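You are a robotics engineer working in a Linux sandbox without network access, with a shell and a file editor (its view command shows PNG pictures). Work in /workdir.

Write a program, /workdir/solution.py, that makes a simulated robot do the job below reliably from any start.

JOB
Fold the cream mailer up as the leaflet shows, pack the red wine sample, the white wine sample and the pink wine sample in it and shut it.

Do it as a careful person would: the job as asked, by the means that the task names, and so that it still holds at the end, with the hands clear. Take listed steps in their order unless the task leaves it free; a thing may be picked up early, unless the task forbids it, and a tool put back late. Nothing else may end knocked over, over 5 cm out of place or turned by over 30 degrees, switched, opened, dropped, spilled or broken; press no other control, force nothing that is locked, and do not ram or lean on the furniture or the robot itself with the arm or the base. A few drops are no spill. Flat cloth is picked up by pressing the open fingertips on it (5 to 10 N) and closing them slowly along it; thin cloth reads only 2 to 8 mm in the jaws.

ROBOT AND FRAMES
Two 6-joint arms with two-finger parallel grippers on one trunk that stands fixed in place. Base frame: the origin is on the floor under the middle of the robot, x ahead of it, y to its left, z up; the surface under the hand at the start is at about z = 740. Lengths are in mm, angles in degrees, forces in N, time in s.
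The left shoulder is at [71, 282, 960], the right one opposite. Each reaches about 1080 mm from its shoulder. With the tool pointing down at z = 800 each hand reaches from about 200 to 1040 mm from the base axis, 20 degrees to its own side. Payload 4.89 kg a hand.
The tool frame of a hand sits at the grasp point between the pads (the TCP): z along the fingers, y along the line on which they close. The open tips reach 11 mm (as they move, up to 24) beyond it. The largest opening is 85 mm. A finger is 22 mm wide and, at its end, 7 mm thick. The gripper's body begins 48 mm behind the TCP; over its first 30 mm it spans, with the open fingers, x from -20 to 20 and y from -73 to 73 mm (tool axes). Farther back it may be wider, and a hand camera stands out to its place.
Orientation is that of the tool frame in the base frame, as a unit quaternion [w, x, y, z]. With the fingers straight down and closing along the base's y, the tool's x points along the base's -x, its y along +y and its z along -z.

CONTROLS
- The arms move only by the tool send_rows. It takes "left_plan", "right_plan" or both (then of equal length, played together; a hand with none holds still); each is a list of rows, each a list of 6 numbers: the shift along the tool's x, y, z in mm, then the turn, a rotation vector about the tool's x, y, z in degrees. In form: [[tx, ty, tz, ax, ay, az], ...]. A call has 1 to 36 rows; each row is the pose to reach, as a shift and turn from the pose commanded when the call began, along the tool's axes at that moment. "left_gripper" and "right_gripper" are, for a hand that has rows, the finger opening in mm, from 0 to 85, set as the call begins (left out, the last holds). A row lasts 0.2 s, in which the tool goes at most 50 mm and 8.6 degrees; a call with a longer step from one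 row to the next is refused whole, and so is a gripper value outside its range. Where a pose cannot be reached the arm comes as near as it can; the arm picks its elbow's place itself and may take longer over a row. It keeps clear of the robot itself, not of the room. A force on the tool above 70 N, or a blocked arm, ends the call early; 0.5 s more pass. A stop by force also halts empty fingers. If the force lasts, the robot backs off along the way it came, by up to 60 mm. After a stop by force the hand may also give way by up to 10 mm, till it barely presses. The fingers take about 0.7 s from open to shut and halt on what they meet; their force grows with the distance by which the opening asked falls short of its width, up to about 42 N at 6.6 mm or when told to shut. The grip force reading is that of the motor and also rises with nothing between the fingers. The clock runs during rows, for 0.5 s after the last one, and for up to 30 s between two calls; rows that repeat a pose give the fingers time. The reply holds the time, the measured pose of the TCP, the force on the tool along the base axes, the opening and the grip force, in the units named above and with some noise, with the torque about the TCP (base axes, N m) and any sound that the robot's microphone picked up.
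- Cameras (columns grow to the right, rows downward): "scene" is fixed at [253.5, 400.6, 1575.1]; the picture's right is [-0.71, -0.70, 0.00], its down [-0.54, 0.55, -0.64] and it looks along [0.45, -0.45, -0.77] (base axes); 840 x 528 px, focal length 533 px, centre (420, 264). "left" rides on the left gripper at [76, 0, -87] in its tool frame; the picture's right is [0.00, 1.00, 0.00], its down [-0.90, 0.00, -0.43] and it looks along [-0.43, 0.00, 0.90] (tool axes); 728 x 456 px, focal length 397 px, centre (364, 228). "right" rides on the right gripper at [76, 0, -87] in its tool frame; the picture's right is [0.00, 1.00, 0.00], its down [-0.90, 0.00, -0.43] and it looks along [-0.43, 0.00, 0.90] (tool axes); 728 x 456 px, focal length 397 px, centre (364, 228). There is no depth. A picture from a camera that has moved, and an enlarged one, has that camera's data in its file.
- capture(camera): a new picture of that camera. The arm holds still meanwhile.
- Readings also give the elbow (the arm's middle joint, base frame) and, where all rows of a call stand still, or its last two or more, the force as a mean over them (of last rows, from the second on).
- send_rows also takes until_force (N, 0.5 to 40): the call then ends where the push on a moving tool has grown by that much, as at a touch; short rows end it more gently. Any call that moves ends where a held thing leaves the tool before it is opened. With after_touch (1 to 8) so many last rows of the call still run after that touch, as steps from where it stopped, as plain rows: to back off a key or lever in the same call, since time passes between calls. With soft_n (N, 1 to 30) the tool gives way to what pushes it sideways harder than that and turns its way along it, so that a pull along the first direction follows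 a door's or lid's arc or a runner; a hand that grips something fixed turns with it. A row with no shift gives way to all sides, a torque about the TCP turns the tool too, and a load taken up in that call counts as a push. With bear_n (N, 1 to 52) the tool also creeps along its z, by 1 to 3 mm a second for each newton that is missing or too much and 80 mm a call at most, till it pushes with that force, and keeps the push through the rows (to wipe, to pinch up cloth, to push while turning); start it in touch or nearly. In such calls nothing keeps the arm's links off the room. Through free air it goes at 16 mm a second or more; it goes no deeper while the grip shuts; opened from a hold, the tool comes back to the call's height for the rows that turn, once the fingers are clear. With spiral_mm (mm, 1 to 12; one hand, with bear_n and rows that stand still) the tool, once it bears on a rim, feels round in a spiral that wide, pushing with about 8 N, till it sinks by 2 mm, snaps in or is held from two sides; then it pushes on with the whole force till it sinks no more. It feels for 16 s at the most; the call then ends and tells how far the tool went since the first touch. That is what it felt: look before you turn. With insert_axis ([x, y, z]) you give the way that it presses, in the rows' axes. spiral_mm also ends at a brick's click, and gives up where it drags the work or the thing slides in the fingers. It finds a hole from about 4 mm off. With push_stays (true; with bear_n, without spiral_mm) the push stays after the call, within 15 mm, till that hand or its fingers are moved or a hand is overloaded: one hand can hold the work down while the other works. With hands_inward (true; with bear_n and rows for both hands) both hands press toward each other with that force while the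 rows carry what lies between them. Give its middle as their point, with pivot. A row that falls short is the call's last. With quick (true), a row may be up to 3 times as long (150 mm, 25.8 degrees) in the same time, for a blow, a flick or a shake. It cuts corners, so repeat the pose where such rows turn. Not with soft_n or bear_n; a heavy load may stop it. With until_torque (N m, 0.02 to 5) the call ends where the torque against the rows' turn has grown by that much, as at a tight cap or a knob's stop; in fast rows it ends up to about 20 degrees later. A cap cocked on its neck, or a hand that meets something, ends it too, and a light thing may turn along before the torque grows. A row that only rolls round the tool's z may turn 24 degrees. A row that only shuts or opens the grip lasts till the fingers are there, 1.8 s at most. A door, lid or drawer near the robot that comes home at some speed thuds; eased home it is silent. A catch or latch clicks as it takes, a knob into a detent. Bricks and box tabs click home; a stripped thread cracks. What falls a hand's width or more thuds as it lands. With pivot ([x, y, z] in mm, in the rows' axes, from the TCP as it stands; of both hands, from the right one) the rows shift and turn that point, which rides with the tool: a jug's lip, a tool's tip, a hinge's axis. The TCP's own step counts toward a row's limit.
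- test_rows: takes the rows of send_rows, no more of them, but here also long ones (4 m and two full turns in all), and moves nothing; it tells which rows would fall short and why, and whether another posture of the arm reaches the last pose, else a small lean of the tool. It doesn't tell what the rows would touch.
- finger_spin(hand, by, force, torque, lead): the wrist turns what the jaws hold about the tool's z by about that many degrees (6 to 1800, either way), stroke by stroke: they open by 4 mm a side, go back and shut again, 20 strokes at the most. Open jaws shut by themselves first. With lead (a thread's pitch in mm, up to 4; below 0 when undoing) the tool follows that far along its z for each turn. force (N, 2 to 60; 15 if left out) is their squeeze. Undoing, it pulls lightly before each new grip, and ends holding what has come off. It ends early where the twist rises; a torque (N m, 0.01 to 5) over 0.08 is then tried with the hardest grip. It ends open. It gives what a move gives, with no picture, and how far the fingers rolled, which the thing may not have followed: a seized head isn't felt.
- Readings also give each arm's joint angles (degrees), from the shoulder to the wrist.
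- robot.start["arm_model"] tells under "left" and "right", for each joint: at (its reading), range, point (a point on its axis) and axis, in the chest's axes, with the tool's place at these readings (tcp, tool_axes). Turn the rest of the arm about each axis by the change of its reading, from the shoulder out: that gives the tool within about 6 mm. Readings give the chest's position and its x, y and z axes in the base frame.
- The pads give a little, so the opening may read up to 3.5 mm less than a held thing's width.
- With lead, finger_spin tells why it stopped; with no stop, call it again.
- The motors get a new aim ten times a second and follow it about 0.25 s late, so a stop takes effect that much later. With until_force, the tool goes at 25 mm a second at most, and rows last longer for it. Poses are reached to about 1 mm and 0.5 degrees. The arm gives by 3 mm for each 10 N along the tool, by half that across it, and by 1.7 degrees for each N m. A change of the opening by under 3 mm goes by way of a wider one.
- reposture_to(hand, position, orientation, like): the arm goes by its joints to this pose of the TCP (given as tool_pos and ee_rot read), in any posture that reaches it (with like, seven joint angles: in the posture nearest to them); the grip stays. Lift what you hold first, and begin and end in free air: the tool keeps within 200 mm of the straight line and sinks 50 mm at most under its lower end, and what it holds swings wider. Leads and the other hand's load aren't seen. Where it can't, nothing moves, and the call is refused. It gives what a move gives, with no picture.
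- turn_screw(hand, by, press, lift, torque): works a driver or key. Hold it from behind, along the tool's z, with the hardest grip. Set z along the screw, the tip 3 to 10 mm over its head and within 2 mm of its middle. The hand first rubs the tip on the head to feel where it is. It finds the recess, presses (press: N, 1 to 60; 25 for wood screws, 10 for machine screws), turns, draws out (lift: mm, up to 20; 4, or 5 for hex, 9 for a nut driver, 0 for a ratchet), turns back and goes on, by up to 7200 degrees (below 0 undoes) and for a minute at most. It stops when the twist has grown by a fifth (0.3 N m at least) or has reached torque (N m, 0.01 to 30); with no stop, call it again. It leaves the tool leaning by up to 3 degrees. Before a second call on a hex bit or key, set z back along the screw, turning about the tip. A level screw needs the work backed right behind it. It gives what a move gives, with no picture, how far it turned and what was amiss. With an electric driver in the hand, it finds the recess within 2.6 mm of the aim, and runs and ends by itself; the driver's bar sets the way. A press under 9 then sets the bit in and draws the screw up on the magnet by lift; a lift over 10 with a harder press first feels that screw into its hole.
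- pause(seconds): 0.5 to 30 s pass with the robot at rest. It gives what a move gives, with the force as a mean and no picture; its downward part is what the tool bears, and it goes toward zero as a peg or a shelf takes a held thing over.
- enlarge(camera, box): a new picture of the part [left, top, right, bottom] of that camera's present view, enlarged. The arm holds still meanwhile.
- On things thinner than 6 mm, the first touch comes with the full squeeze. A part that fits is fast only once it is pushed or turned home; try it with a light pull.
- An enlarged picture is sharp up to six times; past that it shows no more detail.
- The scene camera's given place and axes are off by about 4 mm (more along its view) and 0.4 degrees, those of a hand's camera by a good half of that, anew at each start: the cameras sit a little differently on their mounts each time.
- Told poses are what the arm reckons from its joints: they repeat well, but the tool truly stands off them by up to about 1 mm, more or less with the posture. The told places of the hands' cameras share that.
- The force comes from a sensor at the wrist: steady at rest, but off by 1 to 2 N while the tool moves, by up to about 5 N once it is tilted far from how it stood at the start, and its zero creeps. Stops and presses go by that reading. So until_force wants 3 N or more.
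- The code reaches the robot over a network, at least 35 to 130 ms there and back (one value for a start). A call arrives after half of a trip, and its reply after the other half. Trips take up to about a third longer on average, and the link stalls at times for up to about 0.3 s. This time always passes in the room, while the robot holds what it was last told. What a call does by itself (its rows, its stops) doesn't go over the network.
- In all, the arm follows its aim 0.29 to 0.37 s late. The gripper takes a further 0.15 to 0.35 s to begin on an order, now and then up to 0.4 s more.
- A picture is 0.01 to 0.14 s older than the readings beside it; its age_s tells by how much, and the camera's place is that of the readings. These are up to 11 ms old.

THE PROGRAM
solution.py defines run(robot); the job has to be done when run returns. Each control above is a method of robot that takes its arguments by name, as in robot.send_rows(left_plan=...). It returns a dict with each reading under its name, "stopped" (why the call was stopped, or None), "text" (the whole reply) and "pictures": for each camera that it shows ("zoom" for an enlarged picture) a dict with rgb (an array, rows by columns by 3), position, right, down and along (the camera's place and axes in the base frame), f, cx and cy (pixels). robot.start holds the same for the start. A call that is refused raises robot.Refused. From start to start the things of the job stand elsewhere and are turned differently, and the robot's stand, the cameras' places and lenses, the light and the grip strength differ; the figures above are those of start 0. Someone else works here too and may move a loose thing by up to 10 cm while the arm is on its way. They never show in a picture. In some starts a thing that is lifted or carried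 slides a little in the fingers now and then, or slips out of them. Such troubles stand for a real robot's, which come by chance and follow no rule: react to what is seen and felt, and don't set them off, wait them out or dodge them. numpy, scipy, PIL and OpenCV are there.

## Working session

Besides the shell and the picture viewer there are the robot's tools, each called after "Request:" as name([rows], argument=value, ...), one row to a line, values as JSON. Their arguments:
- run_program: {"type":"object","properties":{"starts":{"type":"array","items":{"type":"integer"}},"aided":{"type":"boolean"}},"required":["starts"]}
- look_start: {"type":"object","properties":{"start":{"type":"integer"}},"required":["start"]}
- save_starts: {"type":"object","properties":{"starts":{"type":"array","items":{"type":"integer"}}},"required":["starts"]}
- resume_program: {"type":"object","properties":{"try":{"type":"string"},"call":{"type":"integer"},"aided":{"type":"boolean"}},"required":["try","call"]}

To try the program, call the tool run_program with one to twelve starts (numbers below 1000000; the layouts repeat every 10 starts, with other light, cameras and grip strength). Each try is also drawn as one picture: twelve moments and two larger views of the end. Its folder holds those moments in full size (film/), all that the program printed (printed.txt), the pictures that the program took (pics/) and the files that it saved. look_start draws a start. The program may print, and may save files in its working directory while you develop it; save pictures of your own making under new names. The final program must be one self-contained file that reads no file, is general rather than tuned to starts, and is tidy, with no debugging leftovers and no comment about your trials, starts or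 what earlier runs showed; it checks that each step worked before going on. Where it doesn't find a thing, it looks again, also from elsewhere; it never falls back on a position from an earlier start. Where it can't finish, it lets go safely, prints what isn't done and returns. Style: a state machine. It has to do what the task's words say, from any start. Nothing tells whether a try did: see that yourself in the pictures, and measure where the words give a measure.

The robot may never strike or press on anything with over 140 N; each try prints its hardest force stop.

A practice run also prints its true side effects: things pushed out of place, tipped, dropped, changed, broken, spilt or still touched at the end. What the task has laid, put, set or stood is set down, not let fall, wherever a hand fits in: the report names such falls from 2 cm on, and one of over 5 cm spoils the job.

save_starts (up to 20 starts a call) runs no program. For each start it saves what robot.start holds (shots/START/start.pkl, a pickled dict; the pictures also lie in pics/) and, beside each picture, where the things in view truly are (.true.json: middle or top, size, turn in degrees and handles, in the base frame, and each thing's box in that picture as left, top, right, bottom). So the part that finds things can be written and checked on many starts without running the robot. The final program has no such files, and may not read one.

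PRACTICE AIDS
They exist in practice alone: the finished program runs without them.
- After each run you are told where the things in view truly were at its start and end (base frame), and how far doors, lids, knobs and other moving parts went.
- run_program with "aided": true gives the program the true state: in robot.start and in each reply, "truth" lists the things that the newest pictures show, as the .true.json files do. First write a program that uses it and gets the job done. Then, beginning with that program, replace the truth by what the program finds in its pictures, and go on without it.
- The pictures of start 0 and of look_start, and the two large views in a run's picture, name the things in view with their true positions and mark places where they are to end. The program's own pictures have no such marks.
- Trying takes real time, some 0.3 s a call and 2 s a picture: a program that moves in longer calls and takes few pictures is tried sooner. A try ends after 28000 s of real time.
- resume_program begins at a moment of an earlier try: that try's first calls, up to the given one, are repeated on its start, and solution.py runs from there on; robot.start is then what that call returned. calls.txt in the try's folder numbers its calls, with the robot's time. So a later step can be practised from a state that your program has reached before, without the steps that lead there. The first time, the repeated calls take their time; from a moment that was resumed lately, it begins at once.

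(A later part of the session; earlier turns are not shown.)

Request:
run_program(starts=[21,22,24,26,27,28], aided=true)

```text
start 21: the program ran to its end; ended at 694 s after 389 calls; force stops 0; side effects: none; picture: runs/045_start21/film.png
truly, at the start (base frame, mm): cream mailer middle [736.0, -152.0, 741.0], turned -91.0 degrees; red wine sample middle [775.0, 181.0, 748.0], turned 91.0 degrees; cream mailer inside top [740.0, -152.0, 743.0], turned -91.0 degrees; white wine sample middle [949.0, 209.0, 748.0], turned -85.0 degrees; pink wine sample middle [802.0, -473.0, 748.0], turned -7.0 degrees; cream mailer right inner wall middle [732.0, -359.0, 741.0], turned to 0.0 degrees (shut 90.0, open 0.0); cream mailer right wall top middle [733.0, -324.0, 741.0], turned to 0.0 degrees (shut 90.0, open 0.0); cream mailer left inner wall middle [739.0, 55.0, 741.0], turned to 0.0 degrees (shut 90.0, open 0.0); cream mailer right front ear middle [644.0, -276.0, 741.0], turned to -0.0 degrees (shut 90.0, open 0.0); cream mailer right outer wall middle [733.0, -288.0, 741.0], turned to -0.0 degrees (shut 90.0, open 0.0); cream mailer left wall top middle [738.0, 20.0, 741.0], turned to 0.0 degrees (shut 90.0, open 0.0); cream mailer left front ear middle [648.0, -24.0, 741.0], turned to -0.0 degrees (shut 90.0, open 0.0); cream mailer left outer wall middle [738.0, -16.0, 741.0], turned to -0.0 degrees (shut 90.0, open 0.0); cream mailer right back ear middle [823.0, -279.0, 741.0], turned to 0.0 degrees (shut 90.0, open 0.0); cream mailer left back ear middle [827.0, -27.0, 741.0], turned to 0.0 degrees (shut 90.0, open 0.0); cream mailer front wall middle [645.0, -150.0, 741.0], turned to 0.0 degrees (shut 90.0, open 0.0)
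truly, at the end (base frame, mm): cream mailer middle [679.0, -38.0, 741.0], turned -93.0 degrees; white wine sample middle [686.0, 29.0, 751.0], turned -95.0 degrees; pink wine sample middle [681.0, -37.0, 751.0], turned -92.0 degrees; cream mailer right lid wing middle [671.0, -130.0, 819.0], turned to 88.3 degrees (shut 90.0, open 0.0); cream mailer left lid wing middle [679.0, 55.0, 819.0], turned to 88.3 degrees (shut 90.0, open 0.0); cream mailer right wall top middle [675.0, -138.0, 806.0], turned to 93.9 degrees (shut 90.0, open 0.0); cream mailer left wall top middle [683.0, 63.0, 806.0], turned to 91.0 degrees (shut 90.0, open 0.0); cream mailer tuck flap middle [614.0, -35.0, 865.0], turned to 46.3 degrees (shut 90.0, open 0.0); cream mailer lid middle [689.0, -38.0, 839.0], turned to 54.3 degrees (shut 90.0, open 0.0); cream mailer right outer wall middle [674.0, -141.0, 774.0], turned to 89.6 degrees (shut 90.0, open 0.0); cream mailer left outer wall middle [684.0, 66.0, 774.0], turned to 89.6 degrees (shut 90.0, open 0.0); cream mailer front wall middle [621.0, -35.0, 774.0], turned to 91.2 degrees (shut 90.0, open 0.0); cream mailer back wall middle [737.0, -40.0, 774.0], turned to 91.2 degrees (shut 90.0, open 0.0)
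truly, parts that move: cream mailer right inner wall turns from 90 (shut) to 0 (open) degrees: 0 at the start, 0 to 109.2 on the way, 85.4 at the end; cream mailer right wall top turns from 90 (shut) to 0 (open) degrees: 0 at the start, 0 to 99.2 on the way, 93.9 at the end; cream mailer left inner wall turns from 90 (shut) to 0 (open) degrees: 0 at the start, 0 to 109.8 on the way, 88.3 at the end; cream mailer right front ear turns from 90 (shut) to 0 (open) degrees: -0 at the start, -3.3 to 159.9 on the way, 89.5 at the end; cream mailer right outer wall turns from 90 (shut) to 0 (open) degrees: -0 at the start, -0 to 93.7 on the way, 89.6 at the end; cream mailer left wall top turns from 90 (shut) to 0 (open) degrees: 0 at the start, 0 to 98.4 on the way, 91 at the end; cream mailer left front ear turns from 90 (shut) to 0 (open) degrees: -0 at the start, -3.3 to 160.4 on the way, 89.5 at the end; cream mailer left outer wall turns from 90 (shut) to 0 (open) degrees: -0 at the start, -0 to 92.8 on the way, 89.6 at the end
#136 t=269 !! SETBACK the ears were not felt under the fingers ['stand_walls']
roll_inner_walls: the ears were not felt under the fingers
#307 t=552 !! SETBACK a move was stopped: stopped in row 21 (left hand): the arm was blocked (forearm on something outside); the commanded pose is now the measured one ['fold', 'crease_flap', 'move', 'play']
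fold_tuck_flap: a move was stopped: stopped in row 21 (left hand): the arm was blocked (forearm on something outside); the commanded pose is now the measured one
#319 t=573 !! SETBACK the tuck flap is not in the fingers ['fold', 'crease_flap', 'hold_lid']
fold_tuck_flap: the tuck flap is not in the fingers
#338 t=608 !! SETBACK the lid does not stay shut []
shut_lid: the lid does not stay shut
#355 t=636 !! SETBACK the lid does not stay shut []
shut_lid: the lid does not stay shut
#372 t=664 !! SETBACK the lid does not stay shut []
shut_lid: the lid does not stay shut
#389 t=694 !! SETBACK the lid does not stay shut []

start 22: the program ran to its end; ended at 678 s after 393 calls; force stops 0; side effects: none; picture: runs/045_start22/film.png
truly, at the start (base frame, mm): cream mailer middle [756.0, 189.0, 741.0], turned -65.0 degrees; red wine sample middle [732.0, 491.0, 748.0], turned 166.0 degrees; cream mailer inside top [760.0, 191.0, 743.0], turned -65.0 degrees; white wine sample middle [895.0, 527.0, 748.0], turned -65.0 degrees; pink wine sample middle [846.0, -189.0, 748.0], turned -47.0 degrees; cream mailer right front ear middle [729.0, 37.0, 741.0], turned to -0.0 degrees (shut 90.0, open 0.0); cream mailer left inner wall middle [668.0, 376.0, 741.0], turned to 0.0 degrees (shut 90.0, open 0.0); cream mailer left front ear middle [621.0, 265.0, 741.0], turned to -0.0 degrees (shut 90.0, open 0.0); cream mailer left wall top middle [683.0, 344.0, 741.0], turned to 0.0 degrees (shut 90.0, open 0.0); cream mailer front wall middle [674.0, 150.0, 741.0], turned to 0.0 degrees (shut 90.0, open 0.0); cream mailer left outer wall middle [698.0, 312.0, 741.0], turned to -0.0 degrees (shut 90.0, open 0.0); cream mailer right outer wall middle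 [814.0, 66.0, 741.0], turned to -0.0 degrees (shut 90.0, open 0.0); cream mailer right wall top middle [829.0, 33.0, 741.0], turned to 0.0 degrees (shut 90.0, open 0.0); cream mailer right inner wall middle [844.0, 2.0, 741.0], turned to 0.0 degrees (shut 90.0, open 0.0); cream mailer left back ear middle [784.0, 341.0, 741.0], turned to 0.0 degrees (shut 90.0, open 0.0)
truly, at the end (base frame, mm): cream mailer right wall top middle [682.0, -50.0, 806.0], turned to 93.0 degrees (shut 90.0, open 0.0); cream mailer left wall top middle [688.0, 150.0, 806.0], turned to 91.3 degrees (shut 90.0, open 0.0); cream mailer right lid wing middle [682.0, -42.0, 781.0], turned to 89.1 degrees (shut 90.0, open 0.0); cream mailer left lid wing middle [688.0, 142.0, 781.0], turned to 89.1 degrees (shut 90.0, open 0.0); cream mailer left front ear middle [653.0, 151.0, 775.0], turned to 89.5 degrees (shut 90.0, open 0.0); cream mailer right front ear middle [646.0, -49.0, 775.0], turned to 89.5 degrees (shut 90.0, open 0.0); cream mailer right outer wall middle [681.0, -54.0, 774.0], turned to 89.6 degrees (shut 90.0, open 0.0); cream mailer left outer wall middle [688.0, 153.0, 774.0], turned to 89.6 degrees (shut 90.0, open 0.0); cream mailer right inner wall middle [682.0, -46.0, 774.0], turned to 86.3 degrees (shut 90.0, open 0.0); cream mailer left inner wall middle [688.0, 146.0, 774.0], turned to 88.0 degrees (shut 90.0, open 0.0); cream mailer lid middle [685.0, 50.0, 805.0], turned to 90.5 degrees (shut 90.0, open 0.0); cream mailer tuck flap middle [629.0, 52.0, 774.0], turned to 88.9 degrees (shut 90.0, open 0.0); cream mailer front wall middle [623.0, 52.0, 774.0], turned to 84.7 degrees (shut 90.0, open 0.0); cream mailer back wall middle [743.0, 48.0, 774.0], turned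 to 91.1 degrees (shut 90.0, open 0.0)
truly, parts that move: cream mailer right front ear turns from 90 (shut) to 0 (open) degrees: -0 at the start, -2.8 to 160.4 on the way, 89.5 at the end; cream mailer left inner wall turns from 90 (shut) to 0 (open) degrees: 0 at the start, 0 to 110.9 on the way, 88 at the end; cream mailer left front ear turns from 90 (shut) to 0 (open) degrees: -0 at the start, -2.8 to 159 on the way, 89.5 at the end; cream mailer left wall top turns from 90 (shut) to 0 (open) degrees: 0 at the start, 0 to 92.6 on the way, 91.3 at the end; cream mailer front wall turns from 90 (shut) to 0 (open) degrees: 0 at the start, 0 to 136 on the way, 84.7 at the end; cream mailer left outer wall turns from 90 (shut) to 0 (open) degrees: -0 at the start, -0 to 92.4 on the way, 89.6 at the end; cream mailer right outer wall turns from 90 (shut) to 0 (open) degrees: -0 at the start, -0 to 93.7 on the way, 89.6 at the end; cream mailer right wall top turns from 90 (shut) to 0 (open) degrees: 0 at the start, 0 to 99.1 on the way, 93 at the end
#29 t=48 !! SETBACK the red wine is not where it was ['move_aside']
make_room: the red wine is not where it was
#376 t=649 !! SETBACK the lid does not stay shut []
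shut_lid: the lid does not stay shut
The mailer is folded, packed and shut.

start 24: the program ran to its end; ended at 649 s after 356 calls; force stops 0; side effects: none; picture: runs/045_start24/film.png
truly, at the start (base frame, mm): cream mailer middle [766.0, 79.0, 741.0], turned -130.0 degrees; red wine sample middle [706.0, 307.0, 748.0], turned -44.0 degrees; cream mailer inside top [769.0, 77.0, 743.0], turned -130.0 degrees; white wine sample middle [865.0, 364.0, 748.0], turned 134.0 degrees; pink wine sample middle [812.0, -312.0, 748.0], turned 143.0 degrees; cream mailer right inner wall middle [633.0, -80.0, 741.0], turned to 0.0 degrees (shut 90.0, open 0.0); cream mailer right wall top middle [656.0, -53.0, 741.0], turned to -0.0 degrees (shut 90.0, open 0.0); cream mailer right outer wall middle [679.0, -25.0, 741.0], turned to -0.0 degrees (shut 90.0, open 0.0); cream mailer right front ear middle [616.0, 40.0, 741.0], turned to -0.0 degrees (shut 90.0, open 0.0); cream mailer right back ear middle [754.0, -75.0, 741.0], turned to 0.0 degrees (shut 90.0, open 0.0); cream mailer left front ear middle [778.0, 233.0, 741.0], turned to -0.0 degrees (shut 90.0, open 0.0); cream mailer front wall middle [696.0, 137.0, 741.0], turned to 0.0 degrees (shut 90.0, open 0.0); cream mailer right lid wing middle [830.0, -126.0, 741.0], turned to 0.0 degrees (shut 90.0, open 0.0); cream mailer left outer wall middle [853.0, 184.0, 741.0], turned to -0.0 degrees (shut 90.0, open 0.0); cream mailer left wall top middle [876.0, 211.0, 741.0], turned to 0.0 degrees (shut 90.0, open 0.0); cream mailer left inner wall middle [899.0, 238.0, 741.0], turned to 0.0 degrees (shut 90.0, open 0.0)
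truly, at the end (base frame, mm): cream mailer middle [690.0, 19.0, 741.0], turned -91.0 degrees; cream mailer right wall top middle [688.0, -81.0, 806.0], turned to 92.9 degrees (shut 90.0, open 0.0); cream mailer left wall top middle [692.0, 120.0, 806.0], turned to 92.1 degrees (shut 90.0, open 0.0); cream mailer right lid wing middle [689.0, -73.0, 780.0], turned to 89.1 degrees (shut 90.0, open 0.0); cream mailer right front ear middle [652.0, -80.0, 775.0], turned to 89.5 degrees (shut 90.0, open 0.0); cream mailer left front ear middle [656.0, 120.0, 775.0], turned to 89.5 degrees (shut 90.0, open 0.0); cream mailer left lid wing middle [692.0, 112.0, 780.0], turned to 89.1 degrees (shut 90.0, open 0.0); cream mailer right outer wall middle [688.0, -84.0, 774.0], turned to 89.6 degrees (shut 90.0, open 0.0); cream mailer left outer wall middle [692.0, 123.0, 774.0], turned to 89.6 degrees (shut 90.0, open 0.0); cream mailer right inner wall middle [688.0, -77.0, 774.0], turned to 86.4 degrees (shut 90.0, open 0.0); cream mailer left inner wall middle [692.0, 116.0, 774.0], turned to 87.3 degrees (shut 90.0, open 0.0); cream mailer lid middle [690.0, 19.0, 805.0], turned to 90.9 degrees (shut 90.0, open 0.0); cream mailer tuck flap middle [634.0, 21.0, 773.0], turned to 88.6 degrees (shut 90.0, open 0.0); cream mailer front wall middle [628.0, 21.0, 774.0], turned to 84.7 degrees (shut 90.0, open 0.0); cream mailer back wall middle [748.0, 18.0, 774.0], turned to 91.1 degrees (shut 90.0, open 0.0)
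truly, parts that move: cream mailer right inner wall turns from 90 (shut) to 0 (open) degrees: 0 at the start, 0 to 108.8 on the way, 86.4 at the end; cream mailer right wall top turns from 90 (shut) to 0 (open) degrees: -0 at the start, -0 to 99.4 on the way, 92.9 at the end; cream mailer right outer wall turns from 90 (shut) to 0 (open) degrees: -0 at the start, -0 to 92.3 on the way, 89.6 at the end; cream mailer right front ear turns from 90 (shut) to 0 (open) degrees: -0 at the start, -5.1 to 156.1 on the way, 89.5 at the end; cream mailer right back ear turns from 90 (shut) to 0 (open) degrees: 0 at the start, -0.2 to 157 on the way, 89.5 at the end; cream mailer left front ear turns from 90 (shut) to 0 (open) degrees: -0 at the start, -5.1 to 160.5 on the way, 89.5 at the end; cream mailer front wall turns from 90 (shut) to 0 (open) degrees: 0 at the start, 0 to 137.4 on the way, 84.7 at the end; cream mailer right lid wing turns from 90 (shut) to 0 (open) degrees: 0 at the start, -0.5 to 167.2 on the way, 89.1 at the end
#339 t=618 !! SETBACK the lid does not stay shut []
shut_lid: the lid does not stay shut
The mailer is folded, packed and shut.

start 26: the program ran to its end; ended at 593 s after 324 calls; force stops 0; side effects: none; picture: runs/045_start26/film.png
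truly, at the start (base frame, mm): cream mailer middle [754.0, 69.0, 741.0], turned -52.0 degrees; red wine sample middle [709.0, 401.0, 748.0], turned -114.0 degrees; cream mailer inside top [757.0, 72.0, 743.0], turned -52.0 degrees; white wine sample middle [888.0, 410.0, 748.0], turned -69.0 degrees; pink wine sample middle [749.0, -397.0, 748.0], turned 177.0 degrees; cream mailer front wall middle [683.0, 13.0, 741.0], turned to 0.0 degrees (shut 90.0, open 0.0); cream mailer right front ear middle [761.0, -85.0, 741.0], turned to -0.0 degrees (shut 90.0, open 0.0); cream mailer left inner wall middle [626.0, 232.0, 741.0], turned to 0.0 degrees (shut 90.0, open 0.0); cream mailer left wall top middle [647.0, 204.0, 741.0], turned to -0.0 degrees (shut 90.0, open 0.0); cream mailer left back ear middle [746.0, 224.0, 741.0], turned to 0.0 degrees (shut 90.0, open 0.0); cream mailer left outer wall middle [670.0, 176.0, 741.0], turned to -0.0 degrees (shut 90.0, open 0.0); cream mailer left front ear middle [605.0, 113.0, 741.0], turned to -0.0 degrees (shut 90.0, open 0.0); cream mailer left lid wing middle [824.0, 272.0, 741.0], turned to 0.0 degrees (shut 90.0, open 0.0); cream mailer right outer wall middle [838.0, -38.0, 741.0], turned to -0.0 degrees (shut 90.0, open 0.0); cream mailer right wall top middle [860.0, -66.0, 741.0], turned to 0.0 degrees (shut 90.0, open 0.0); cream mailer right inner wall middle [882.0, -94.0, 741.0], turned to 0.0 degrees (shut 90.0, open 0.0)
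truly, at the end (base frame, mm): cream mailer right wall top middle [688.0, -80.0, 806.0], turned to 93.1 degrees (shut 90.0, open 0.0); cream mailer left wall top middle [694.0, 120.0, 806.0], turned to 94.1 degrees (shut 90.0, open 0.0); cream mailer right lid wing middle [688.0, -73.0, 781.0], turned to 89.1 degrees (shut 90.0, open 0.0); cream mailer left lid wing middle [695.0, 112.0, 781.0], turned to 89.1 degrees (shut 90.0, open 0.0); cream mailer left front ear middle [659.0, 121.0, 775.0], turned to 89.5 degrees (shut 90.0, open 0.0); cream mailer right front ear middle [652.0, -79.0, 775.0], turned to 89.5 degrees (shut 90.0, open 0.0); cream mailer right outer wall middle [688.0, -84.0, 774.0], turned to 89.6 degrees (shut 90.0, open 0.0); cream mailer left outer wall middle [694.0, 123.0, 774.0], turned to 89.6 degrees (shut 90.0, open 0.0); cream mailer right inner wall middle [688.0, -77.0, 774.0], turned to 86.3 degrees (shut 90.0, open 0.0); cream mailer left inner wall middle [694.0, 116.0, 774.0], turned to 85.2 degrees (shut 90.0, open 0.0); cream mailer lid middle [691.0, 20.0, 805.0], turned to 90.5 degrees (shut 90.0, open 0.0); cream mailer tuck flap middle [635.0, 22.0, 774.0], turned to 88.9 degrees (shut 90.0, open 0.0); cream mailer front wall middle [630.0, 22.0, 774.0], turned to 85.0 degrees (shut 90.0, open 0.0); cream mailer back wall middle [749.0, 18.0, 774.0], turned to 91.1 degrees (shut 90.0, open 0.0)
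truly, parts that move: cream mailer front wall turns from 90 (shut) to 0 (open) degrees: 0 at the start, 0 to 136.2 on the way, 85 at the end; cream mailer right front ear turns from 90 (shut) to 0 (open) degrees: -0 at the start, -2.9 to 158.1 on the way, 89.5 at the end; cream mailer left inner wall turns from 90 (shut) to 0 (open) degrees: 0 at the start, 0 to 107.2 on the way, 85.2 at the end; cream mailer left wall top turns from 90 (shut) to 0 (open) degrees: -0 at the start, -0 to 99 on the way, 94.1 at the end; cream mailer left back ear turns from 90 (shut) to 0 (open) degrees: 0 at the start, -0.2 to 156.2 on the way, 89.5 at the end; cream mailer left outer wall turns from 90 (shut) to 0 (open) degrees: -0 at the start, -0 to 93.3 on the way, 89.6 at the end; cream mailer left front ear turns from 90 (shut) to 0 (open) degrees: -0 at the start, -2.9 to 159.3 on the way, 89.5 at the end; cream mailer left lid wing turns from 90 (shut) to 0 (open) degrees: 0 at the start, 0 to 168.4 on the way, 89.1 at the end
#307 t=564 !! SETBACK the lid does not stay shut []
shut_lid: the lid does not stay shut
The mailer is folded, packed and shut.

start 27: the program ran to its end; ended at 679 s after 385 calls; force stops 0; side effects: none; picture: runs/045_start27/film.png
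truly, at the start (base frame, mm): cream mailer middle [740.0, -12.0, 741.0], turned -75.0 degrees; red wine sample middle [933.0, 243.0, 748.0], turned 167.0 degrees; cream mailer inside top [744.0, -11.0, 743.0], turned -75.0 degrees; white wine sample middle [753.0, 427.0, 748.0], turned 102.0 degrees; pink wine sample middle [780.0, -322.0, 748.0], turned -84.0 degrees; cream mailer right front ear middle [685.0, -156.0, 741.0], turned to -0.0 degrees (shut 90.0, open 0.0); cream mailer front wall middle [652.0, -35.0, 741.0], turned to 0.0 degrees (shut 90.0, open 0.0); cream mailer right outer wall middle [774.0, -143.0, 741.0], turned to -0.0 degrees (shut 90.0, open 0.0); cream mailer right wall top middle [783.0, -178.0, 741.0], turned to 0.0 degrees (shut 90.0, open 0.0); cream mailer right inner wall middle [792.0, -212.0, 741.0], turned to 0.0 degrees (shut 90.0, open 0.0); cream mailer left inner wall middle [687.0, 189.0, 741.0], turned to 0.0 degrees (shut 90.0, open 0.0); cream mailer left wall top middle [696.0, 155.0, 741.0], turned to 0.0 degrees (shut 90.0, open 0.0); cream mailer left front ear middle [621.0, 88.0, 741.0], turned to -0.0 degrees (shut 90.0, open 0.0); cream mailer left outer wall middle [705.0, 120.0, 741.0], turned to -0.0 degrees (shut 90.0, open 0.0); cream mailer right back ear middle [858.0, -111.0, 741.0], turned to 0.0 degrees (shut 90.0, open 0.0); cream mailer left back ear middle [795.0, 133.0, 741.0], turned to 0.0 degrees (shut 90.0, open 0.0)
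truly, at the end (base frame, mm): cream mailer left wall top middle [693.0, 78.0, 806.0], turned to 90.6 degrees (shut 90.0, open 0.0); cream mailer right wall top middle [695.0, -123.0, 806.0], turned to 93.3 degrees (shut 90.0, open 0.0); cream mailer left lid wing middle [694.0, 70.0, 781.0], turned to 89.1 degrees (shut 90.0, open 0.0); cream mailer right lid wing middle [696.0, -115.0, 781.0], turned to 89.0 degrees (shut 90.0, open 0.0); cream mailer right front ear middle [660.0, -123.0, 775.0], turned to 89.5 degrees (shut 90.0, open 0.0); cream mailer left front ear middle [658.0, 77.0, 775.0], turned to 89.5 degrees (shut 90.0, open 0.0); cream mailer left outer wall middle [693.0, 81.0, 774.0], turned to 89.6 degrees (shut 90.0, open 0.0); cream mailer right outer wall middle [695.0, -126.0, 774.0], turned to 89.6 degrees (shut 90.0, open 0.0); cream mailer left inner wall middle [693.0, 74.0, 774.0], turned to 88.8 degrees (shut 90.0, open 0.0); cream mailer right inner wall middle [695.0, -119.0, 774.0], turned to 86.0 degrees (shut 90.0, open 0.0); cream mailer lid middle [695.0, -22.0, 805.0], turned to 90.1 degrees (shut 90.0, open 0.0); cream mailer tuck flap middle [638.0, -23.0, 775.0], turned to 89.3 degrees (shut 90.0, open 0.0); cream mailer front wall middle [633.0, -23.0, 774.0], turned to 84.8 degrees (shut 90.0, open 0.0); cream mailer back wall middle [752.0, -22.0, 774.0], turned to 91.1 degrees (shut 90.0, open 0.0)
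truly, parts that move: cream mailer right front ear turns from 90 (shut) to 0 (open) degrees: -0 at the start, -2 to 160.2 on the way, 89.5 at the end; cream mailer front wall turns from 90 (shut) to 0 (open) degrees: 0 at the start, 0 to 135.5 on the way, 84.8 at the end; cream mailer right outer wall turns from 90 (shut) to 0 (open) degrees: -0 at the start, -0 to 93.1 on the way, 89.6 at the end; cream mailer right wall top turns from 90 (shut) to 0 (open) degrees: 0 at the start, 0 to 99.2 on the way, 93.3 at the end; cream mailer right inner wall turns from 90 (shut) to 0 (open) degrees: 0 at the start, 0 to 109.9 on the way, 86 at the end; cream mailer left inner wall turns from 90 (shut) to 0 (open) degrees: 0 at the start, 0 to 109.1 on the way, 88.8 at the end; cream mailer left wall top turns from 90 (shut) to 0 (open) degrees: 0 at the start, 0 to 99.2 on the way, 90.6 at the end; cream mailer left front ear turns from 90 (shut) to 0 (open) degrees: -0 at the start, -2 to 157.8 on the way, 89.5 at the end
#188 t=346 !! SETBACK the red wine is not where it was []
fetch_bottle: the red wine is not where it was
#212 t=383 !! SETBACK the red wine is not where it was []
fetch_bottle: the red wine is not where it was
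#368 t=649 !! SETBACK the lid does not stay shut []
shut_lid: the lid does not stay shut
The mailer is folded, packed and shut.

start 28: the program ran to its end; ended at 633 s after 346 calls; force stops 0; side effects: none; picture: runs/045_start28/film.png
truly, at the start (base frame, mm): cream mailer middle [724.0, -12.0, 741.0], turned -71.0 degrees; red wine sample middle [803.0, 294.0, 748.0], turned 35.0 degrees; cream mailer inside top [728.0, -11.0, 743.0], turned -71.0 degrees; white wine sample middle [664.0, 323.0, 748.0], turned -63.0 degrees; pink wine sample middle [703.0, -400.0, 748.0], turned 3.0 degrees; cream mailer left inner wall middle [657.0, 184.0, 741.0], turned to 0.0 degrees (shut 90.0, open 0.0); cream mailer left wall top middle [668.0, 150.0, 741.0], turned to 0.0 degrees (shut 90.0, open 0.0); cream mailer left back ear middle [768.0, 136.0, 741.0], turned to 0.0 degrees (shut 90.0, open 0.0); cream mailer right front ear middle [681.0, -160.0, 741.0], turned to -0.0 degrees (shut 90.0, open 0.0); cream mailer left outer wall middle [680.0, 117.0, 741.0], turned to -0.0 degrees (shut 90.0, open 0.0); cream mailer left lid wing middle [857.0, 157.0, 741.0], turned to 0.0 degrees (shut 90.0, open 0.0); cream mailer front wall middle [638.0, -42.0, 741.0], turned to 0.0 degrees (shut 90.0, open 0.0); cream mailer right outer wall middle [769.0, -141.0, 741.0], turned to -0.0 degrees (shut 90.0, open 0.0); cream mailer right wall top middle [780.0, -174.0, 741.0], turned to 0.0 degrees (shut 90.0, open 0.0); cream mailer right inner wall middle [792.0, -208.0, 741.0], turned to 0.0 degrees (shut 90.0, open 0.0); cream mailer left front ear middle [598.0, 78.0, 741.0], turned to -0.0 degrees (shut 90.0, open 0.0)
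truly, at the end (base frame, mm): cream mailer right wall top middle [675.0, -100.0, 806.0], turned to 93.1 degrees (shut 90.0, open 0.0); cream mailer left wall top middle [686.0, 101.0, 806.0], turned to 92.7 degrees (shut 90.0, open 0.0); cream mailer left front ear middle [651.0, 102.0, 775.0], turned to 89.5 degrees (shut 90.0, open 0.0); cream mailer right lid wing middle [676.0, -92.0, 781.0], turned to 89.1 degrees (shut 90.0, open 0.0); cream mailer left lid wing middle [686.0, 93.0, 781.0], turned to 89.1 degrees (shut 90.0, open 0.0); cream mailer right front ear middle [640.0, -98.0, 775.0], turned to 89.5 degrees (shut 90.0, open 0.0); cream mailer right outer wall middle [675.0, -103.0, 774.0], turned to 89.6 degrees (shut 90.0, open 0.0); cream mailer left outer wall middle [686.0, 104.0, 774.0], turned to 89.6 degrees (shut 90.0, open 0.0); cream mailer right inner wall middle [676.0, -96.0, 774.0], turned to 86.2 degrees (shut 90.0, open 0.0); cream mailer left inner wall middle [686.0, 97.0, 774.0], turned to 86.6 degrees (shut 90.0, open 0.0); cream mailer lid middle [681.0, 0.0, 805.0], turned to 90.6 degrees (shut 90.0, open 0.0); cream mailer tuck flap middle [625.0, 3.0, 774.0], turned to 88.8 degrees (shut 90.0, open 0.0); cream mailer front wall middle [619.0, 4.0, 774.0], turned to 84.8 degrees (shut 90.0, open 0.0); cream mailer back wall middle [739.0, -3.0, 774.0], turned to 91.1 degrees (shut 90.0, open 0.0)
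truly, parts that move: cream mailer left inner wall turns from 90 (shut) to 0 (open) degrees: 0 at the start, 0 to 109.5 on the way, 86.6 at the end; cream mailer left wall top turns from 90 (shut) to 0 (open) degrees: 0 at the start, 0 to 95 on the way, 92.7 at the end; cream mailer left back ear turns from 90 (shut) to 0 (open) degrees: 0 at the start, -2.3 to 153 on the way, 89.5 at the end; cream mailer right front ear turns from 90 (shut) to 0 (open) degrees: -0 at the start, -2.7 to 163.3 on the way, 89.5 at the end; cream mailer left outer wall turns from 90 (shut) to 0 (open) degrees: -0 at the start, -0 to 92.6 on the way, 89.6 at the end; cream mailer left lid wing turns from 90 (shut) to 0 (open) degrees: 0 at the start, 0 to 168 on the way, 89.1 at the end; cream mailer front wall turns from 90 (shut) to 0 (open) degrees: 0 at the start, 0 to 136 on the way, 84.8 at the end; cream mailer right outer wall turns from 90 (shut) to 0 (open) degrees: -0 at the start, -0 to 92.8 on the way, 89.6 at the end
#329 t=603 !! SETBACK the lid does not stay shut []
shut_lid: the lid does not stay shut
The mailer is folded, packed and shut.
```

```bash
cd /workdir/dev; python3 sm.py 045; for d in ../runs/045*; do echo $d; grep -E "peek|click" $d/trace.txt | cut -c1-110; done
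```

```text
045_start21 Fmax (31, '46press') clicks 4 maxerr 2.1 red(63.4 8.1 11. 3) white(-61.6 4.6 11. -2) pink(0.4 2.3 11. 0) bw=92/91 fw=93/91 lid=54/54 lw=80/88 lwt=83/91 rw=84/88 rwt=83/94 tf=104/46
     move_aside@20 | #136 !! SETBACK the ears were not felt under the fingers ['stand_walls'] | #307 !! SETBACK a move was stopped: stopped in row 21 (left hand): the arm was blocked (forearm on something outside); the commanded pose is now the m | #319 !! SETBACK the tuck flap is not in the fingers ['fold', 'crease_flap', 'hold_lid'] | #338 !! SETBACK the lid does not stay shut [] | #355 !! SETBACK the lid does not stay shut [] | #372 !! SETBACK the lid does not stay shut [] | #389 !! SETBACK the lid does not stay shut []
045_start22 Fmax (31, '208lock_wall') clicks 4 maxerr 2.7 red(65.2 5.5 11. 0) white(-66.8 5.8 11. -1) pink(-0.8 5.2 11. -1) bw=89/91 fw=85/85 lid=94/90 lw=80/89 lwt=83/91 rw=84/89 rwt=83/93 tf=82/89
     move_aside@20 | #29 !! SETBACK the red wine is not where it was ['move_aside'] | turn_blank@61 | #376 !! SETBACK the lid does not stay shut []
045_start24 Fmax (45, '197lock_wall') clicks 4 maxerr 2.7 red(64.4 5.2 11. -2) white(-64.6 6.3 11. 1) pink(-0.6 5.8 11. 1) bw=90/91 fw=88/85 lid=94/91 lw=86/89 lwt=83/92 rw=86/89 rwt=83/93 tf=85/89
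     move_aside@20 | turn_blank@41 | #339 !! SETBACK the lid does not stay shut []
045_start26 Fmax (42, '165lock_wall') clicks 4 maxerr 2.6 red(65.5 4.8 11. -1) white(-66.5 4.1 11. 2) pink(-0.5 2.9 11. 0) bw=89/91 fw=85/85 lid=92/90 lw=84/89 lwt=83/94 rw=84/89 rwt=83/93 tf=82/89
     turn_blank@13 | #307 !! SETBACK the lid does not stay shut []
045_start27 Fmax (49, '168lock_wall') clicks 4 maxerr 3.9 red(64.3 6.1 11. 1) white(-65.7 8.9 11. -6) pink(-0.6 11.5 11. 2) bw=89/91 fw=85/85 lid=92/90 lw=82/89 lwt=83/91 rw=86/89 rwt=83/93 tf=80/89
     move_aside@20 | #188 !! SETBACK the red wine is not where it was [] | #212 !! SETBACK the red wine is not where it was [] | enter_box@307 | drag@309 | #368 !! SETBACK the lid does not stay shut []
045_start28 Fmax (43, '165lock_wall') clicks 4 maxerr 2.9 red(62.9 8.1 11. -1) white(-62.1 5.4 11. 1) pink(-0.1 8.3 11. 0) bw=92/91 fw=94/85 lid=90/91 lw=80/89 lwt=83/93 rw=84/89 rwt=83/93 tf=84/89
     move_aside@20 | #329 !! SETBACK the lid does not stay shut []
../runs/045_start21
#164   peek lwt=70.4 liw=109.7 rwt=1.2 riw=1.2
#165 t=315 lock_wall | l*[-100.4   -0.    13.8] F[-4.7 -4.4 19.2] g9.7 | r[98.6 -0.3 52.4] F[1.2 0.  6.7] g18.
#166   peek lwt=80.3 liw=100.0 rwt=1.2 riw=1.2
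#168   peek lwt=80.3 liw=100.0 rwt=1.2 riw=1.2
#185   peek lwt=80.5 liw=99.8 rwt=70.9 riw=109.2
#186 t=348 lock_wall | l[-99.   -1.2  13.7] F[-1.   1.1  7.8] g9.2 | r*[102.1  -0.3  14. ] F[ 9.1 -6.5 24.6] g
#187   peek lwt=80.5 liw=99.8 rwt=79.7 riw=100.6
#189   peek lwt=80.5 liw=99.8 rwt=79.7 riw=100.6
../runs/045_start22
#191   peek lwt=69.2 liw=110.9 rwt=1.2 riw=1.3
#193   peek lwt=69.4 liw=110.7 rwt=1.2 riw=1.3
#195   peek lwt=70.8 liw=109.3 rwt=1.2 riw=1.3
#197   peek lwt=74.4 liw=105.8 rwt=1.2 riw=1.3
#203   peek lwt=73.7 liw=106.5 rwt=1.2 riw=1.3
#205   peek lwt=74.1 liw=106.1 rwt=1.2 riw=1.3
#207   peek lwt=76.8 liw=103.4 rwt=1.2 riw=1.3
#208 t=373 lock_wall | l*[-98.6   1.5   9.9] F[ 1.4 -5.2 30.7] g9.1 | r[98.   0.2 52.4] F[-0.3  0.2  5.5] g15.
#209   peek lwt=80.1 liw=100.3 rwt=1.2 riw=1.3
#211   peek lwt=80.1 liw=100.3 rwt=1.2 riw=1.2
#233   peek lwt=80.0 liw=100.4 rwt=70.6 riw=109.5
#234 t=413 lock_wall | l[-99.   -1.9   9.4] F[-4.4  1.5  4.2] g9.1 | r*[101.8   0.4  14. ] F[ 9.4 -4.2 23.4] g
#235   peek lwt=80.0 liw=100.4 rwt=80.1 riw=100.2
#237   peek lwt=80.0 liw=100.4 rwt=80.1 riw=100.2
../runs/045_start24
#172   peek lwt=70.9 liw=109.2 rwt=1.2 riw=1.2
#174   peek lwt=71.5 liw=108.6 rwt=1.2 riw=1.2
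#176   peek lwt=74.1 liw=106.1 rwt=1.2 riw=1.2
#177 t=339 lock_wall | l*[-99.6   0.5  13.5] F[ -4.  -10.2  42.4] g9.2 | r[97.9  0.6 51.7] F[0.9 0.  4.5] g17.
#178   peek lwt=81.3 liw=99.1 rwt=1.2 riw=1.2
#180   peek lwt=81.9 liw=98.5 rwt=1.2 riw=1.2
#192   peek lwt=82.0 liw=98.4 rwt=71.4 riw=108.8
#194   peek lwt=82.0 liw=98.4 rwt=71.8 riw=108.4
#196   peek lwt=82.1 liw=98.4 rwt=74.2 riw=106.0
#197 t=370 lock_wall | l[-98.2  -3.   13.4] F[-2.9  2.5 12.4] g9.2 | r*[101.1   0.8  14.1] F[ 10.8 -10.4  42.5
#198   peek lwt=82.1 liw=98.4 rwt=80.8 riw=99.6
#200   peek lwt=82.1 liw=98.3 rwt=81.3 riw=99.1
../runs/045_start26
#144   peek lwt=72.9 liw=107.2 rwt=1.0 riw=1.1
#145 t=292 lock_wall | l*[-98.2   1.   12.7] F[ 0.1 -4.3 21.3] g9.2 | r[97.8  0.  51.1] F[-0.3 -1.   5.4] g18.
#146   peek lwt=80.8 liw=99.6 rwt=1.0 riw=1.1
#148   peek lwt=80.8 liw=99.6 rwt=1.0 riw=1.1
#160   peek lwt=80.9 liw=99.4 rwt=70.4 riw=109.7
#162   peek lwt=81.0 liw=99.4 rwt=71.4 riw=108.8
#164   peek lwt=81.0 liw=99.4 rwt=77.9 riw=102.4
#165 t=323 lock_wall | l[-99.3  -3.2  12.6] F[-1.5 -1.  10. ] g9.2 | r*[101.    0.4  12.5] F[ 7.8 -6.7 41. ] g
#166   peek lwt=81.0 liw=99.4 rwt=81.3 riw=99.1
#168   peek lwt=81.0 liw=99.4 rwt=82.0 riw=98.4
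../runs/045_start27
#145   peek lwt=71.1 liw=109.1 rwt=1.0 riw=1.1
#147   peek lwt=72.4 liw=107.8 rwt=1.0 riw=1.1
#148 t=289 lock_wall | l*[-99.1  -0.3  14.6] F[-3.3 -7.6 33.3] g9.3 | r[97.  -0.6 51.3] F[-0.3  0.1  5.8] g18.
#149   peek lwt=80.1 liw=100.2 rwt=1.0 riw=1.1
#151   peek lwt=80.2 liw=100.1 rwt=1.0 riw=1.1
#163   peek lwt=80.4 liw=100.0 rwt=70.3 riw=109.8
#165   peek lwt=80.4 liw=100.0 rwt=71.2 riw=108.9
#167   peek lwt=80.4 liw=100.0 rwt=76.2 riw=104.1
#168 t=320 lock_wall | l[-98.2  -2.8  14.3] F[-3.5  4.7 13.7] g9.3 | r*[102.1   0.7  15.1] F[12.8 -9.4 46.3] g
#169   peek lwt=80.4 liw=100.0 rwt=81.6 riw=98.8
#171   peek lwt=80.4 liw=99.9 rwt=82.3 riw=98.1
../runs/045_start28
#160   peek lwt=70.6 liw=109.5 rwt=1.1 riw=1.1
#162   peek lwt=71.6 liw=108.5 rwt=1.1 riw=1.1
#164   peek lwt=74.8 liw=105.4 rwt=1.1 riw=1.1
#165 t=321 lock_wall | l*[-99.    0.9  14.3] F[-1.4 -8.5 41.8] g9.1 | r[98.2 -0.1 51.1] F[ 0.9 -0.7  6.6] g18.
#166   peek lwt=81.5 liw=98.9 rwt=1.1 riw=1.1
#168   peek lwt=82.2 liw=98.2 rwt=1.1 riw=1.1
#178   peek lwt=82.3 liw=98.1 rwt=99.0 riw=52.5
#182   peek lwt=82.3 liw=98.1 rwt=71.5 riw=108.7
#184   peek lwt=82.3 liw=98.1 rwt=73.0 riw=107.2
#186   peek lwt=82.3 liw=98.1 rwt=78.5 riw=101.8
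#187 t=354 lock_wall | l[-100.4   -2.9   13.9] F[-0.5  1.6 15.8] g9.1 | r*[100.6   0.7  13.8] F[ 7.5 -9.9 40.9
#188   peek lwt=82.3 liw=98.1 rwt=80.9 riw=99.5
#190   peek lwt=82.3 liw=98.1 rwt=81.7 riw=98.7
```

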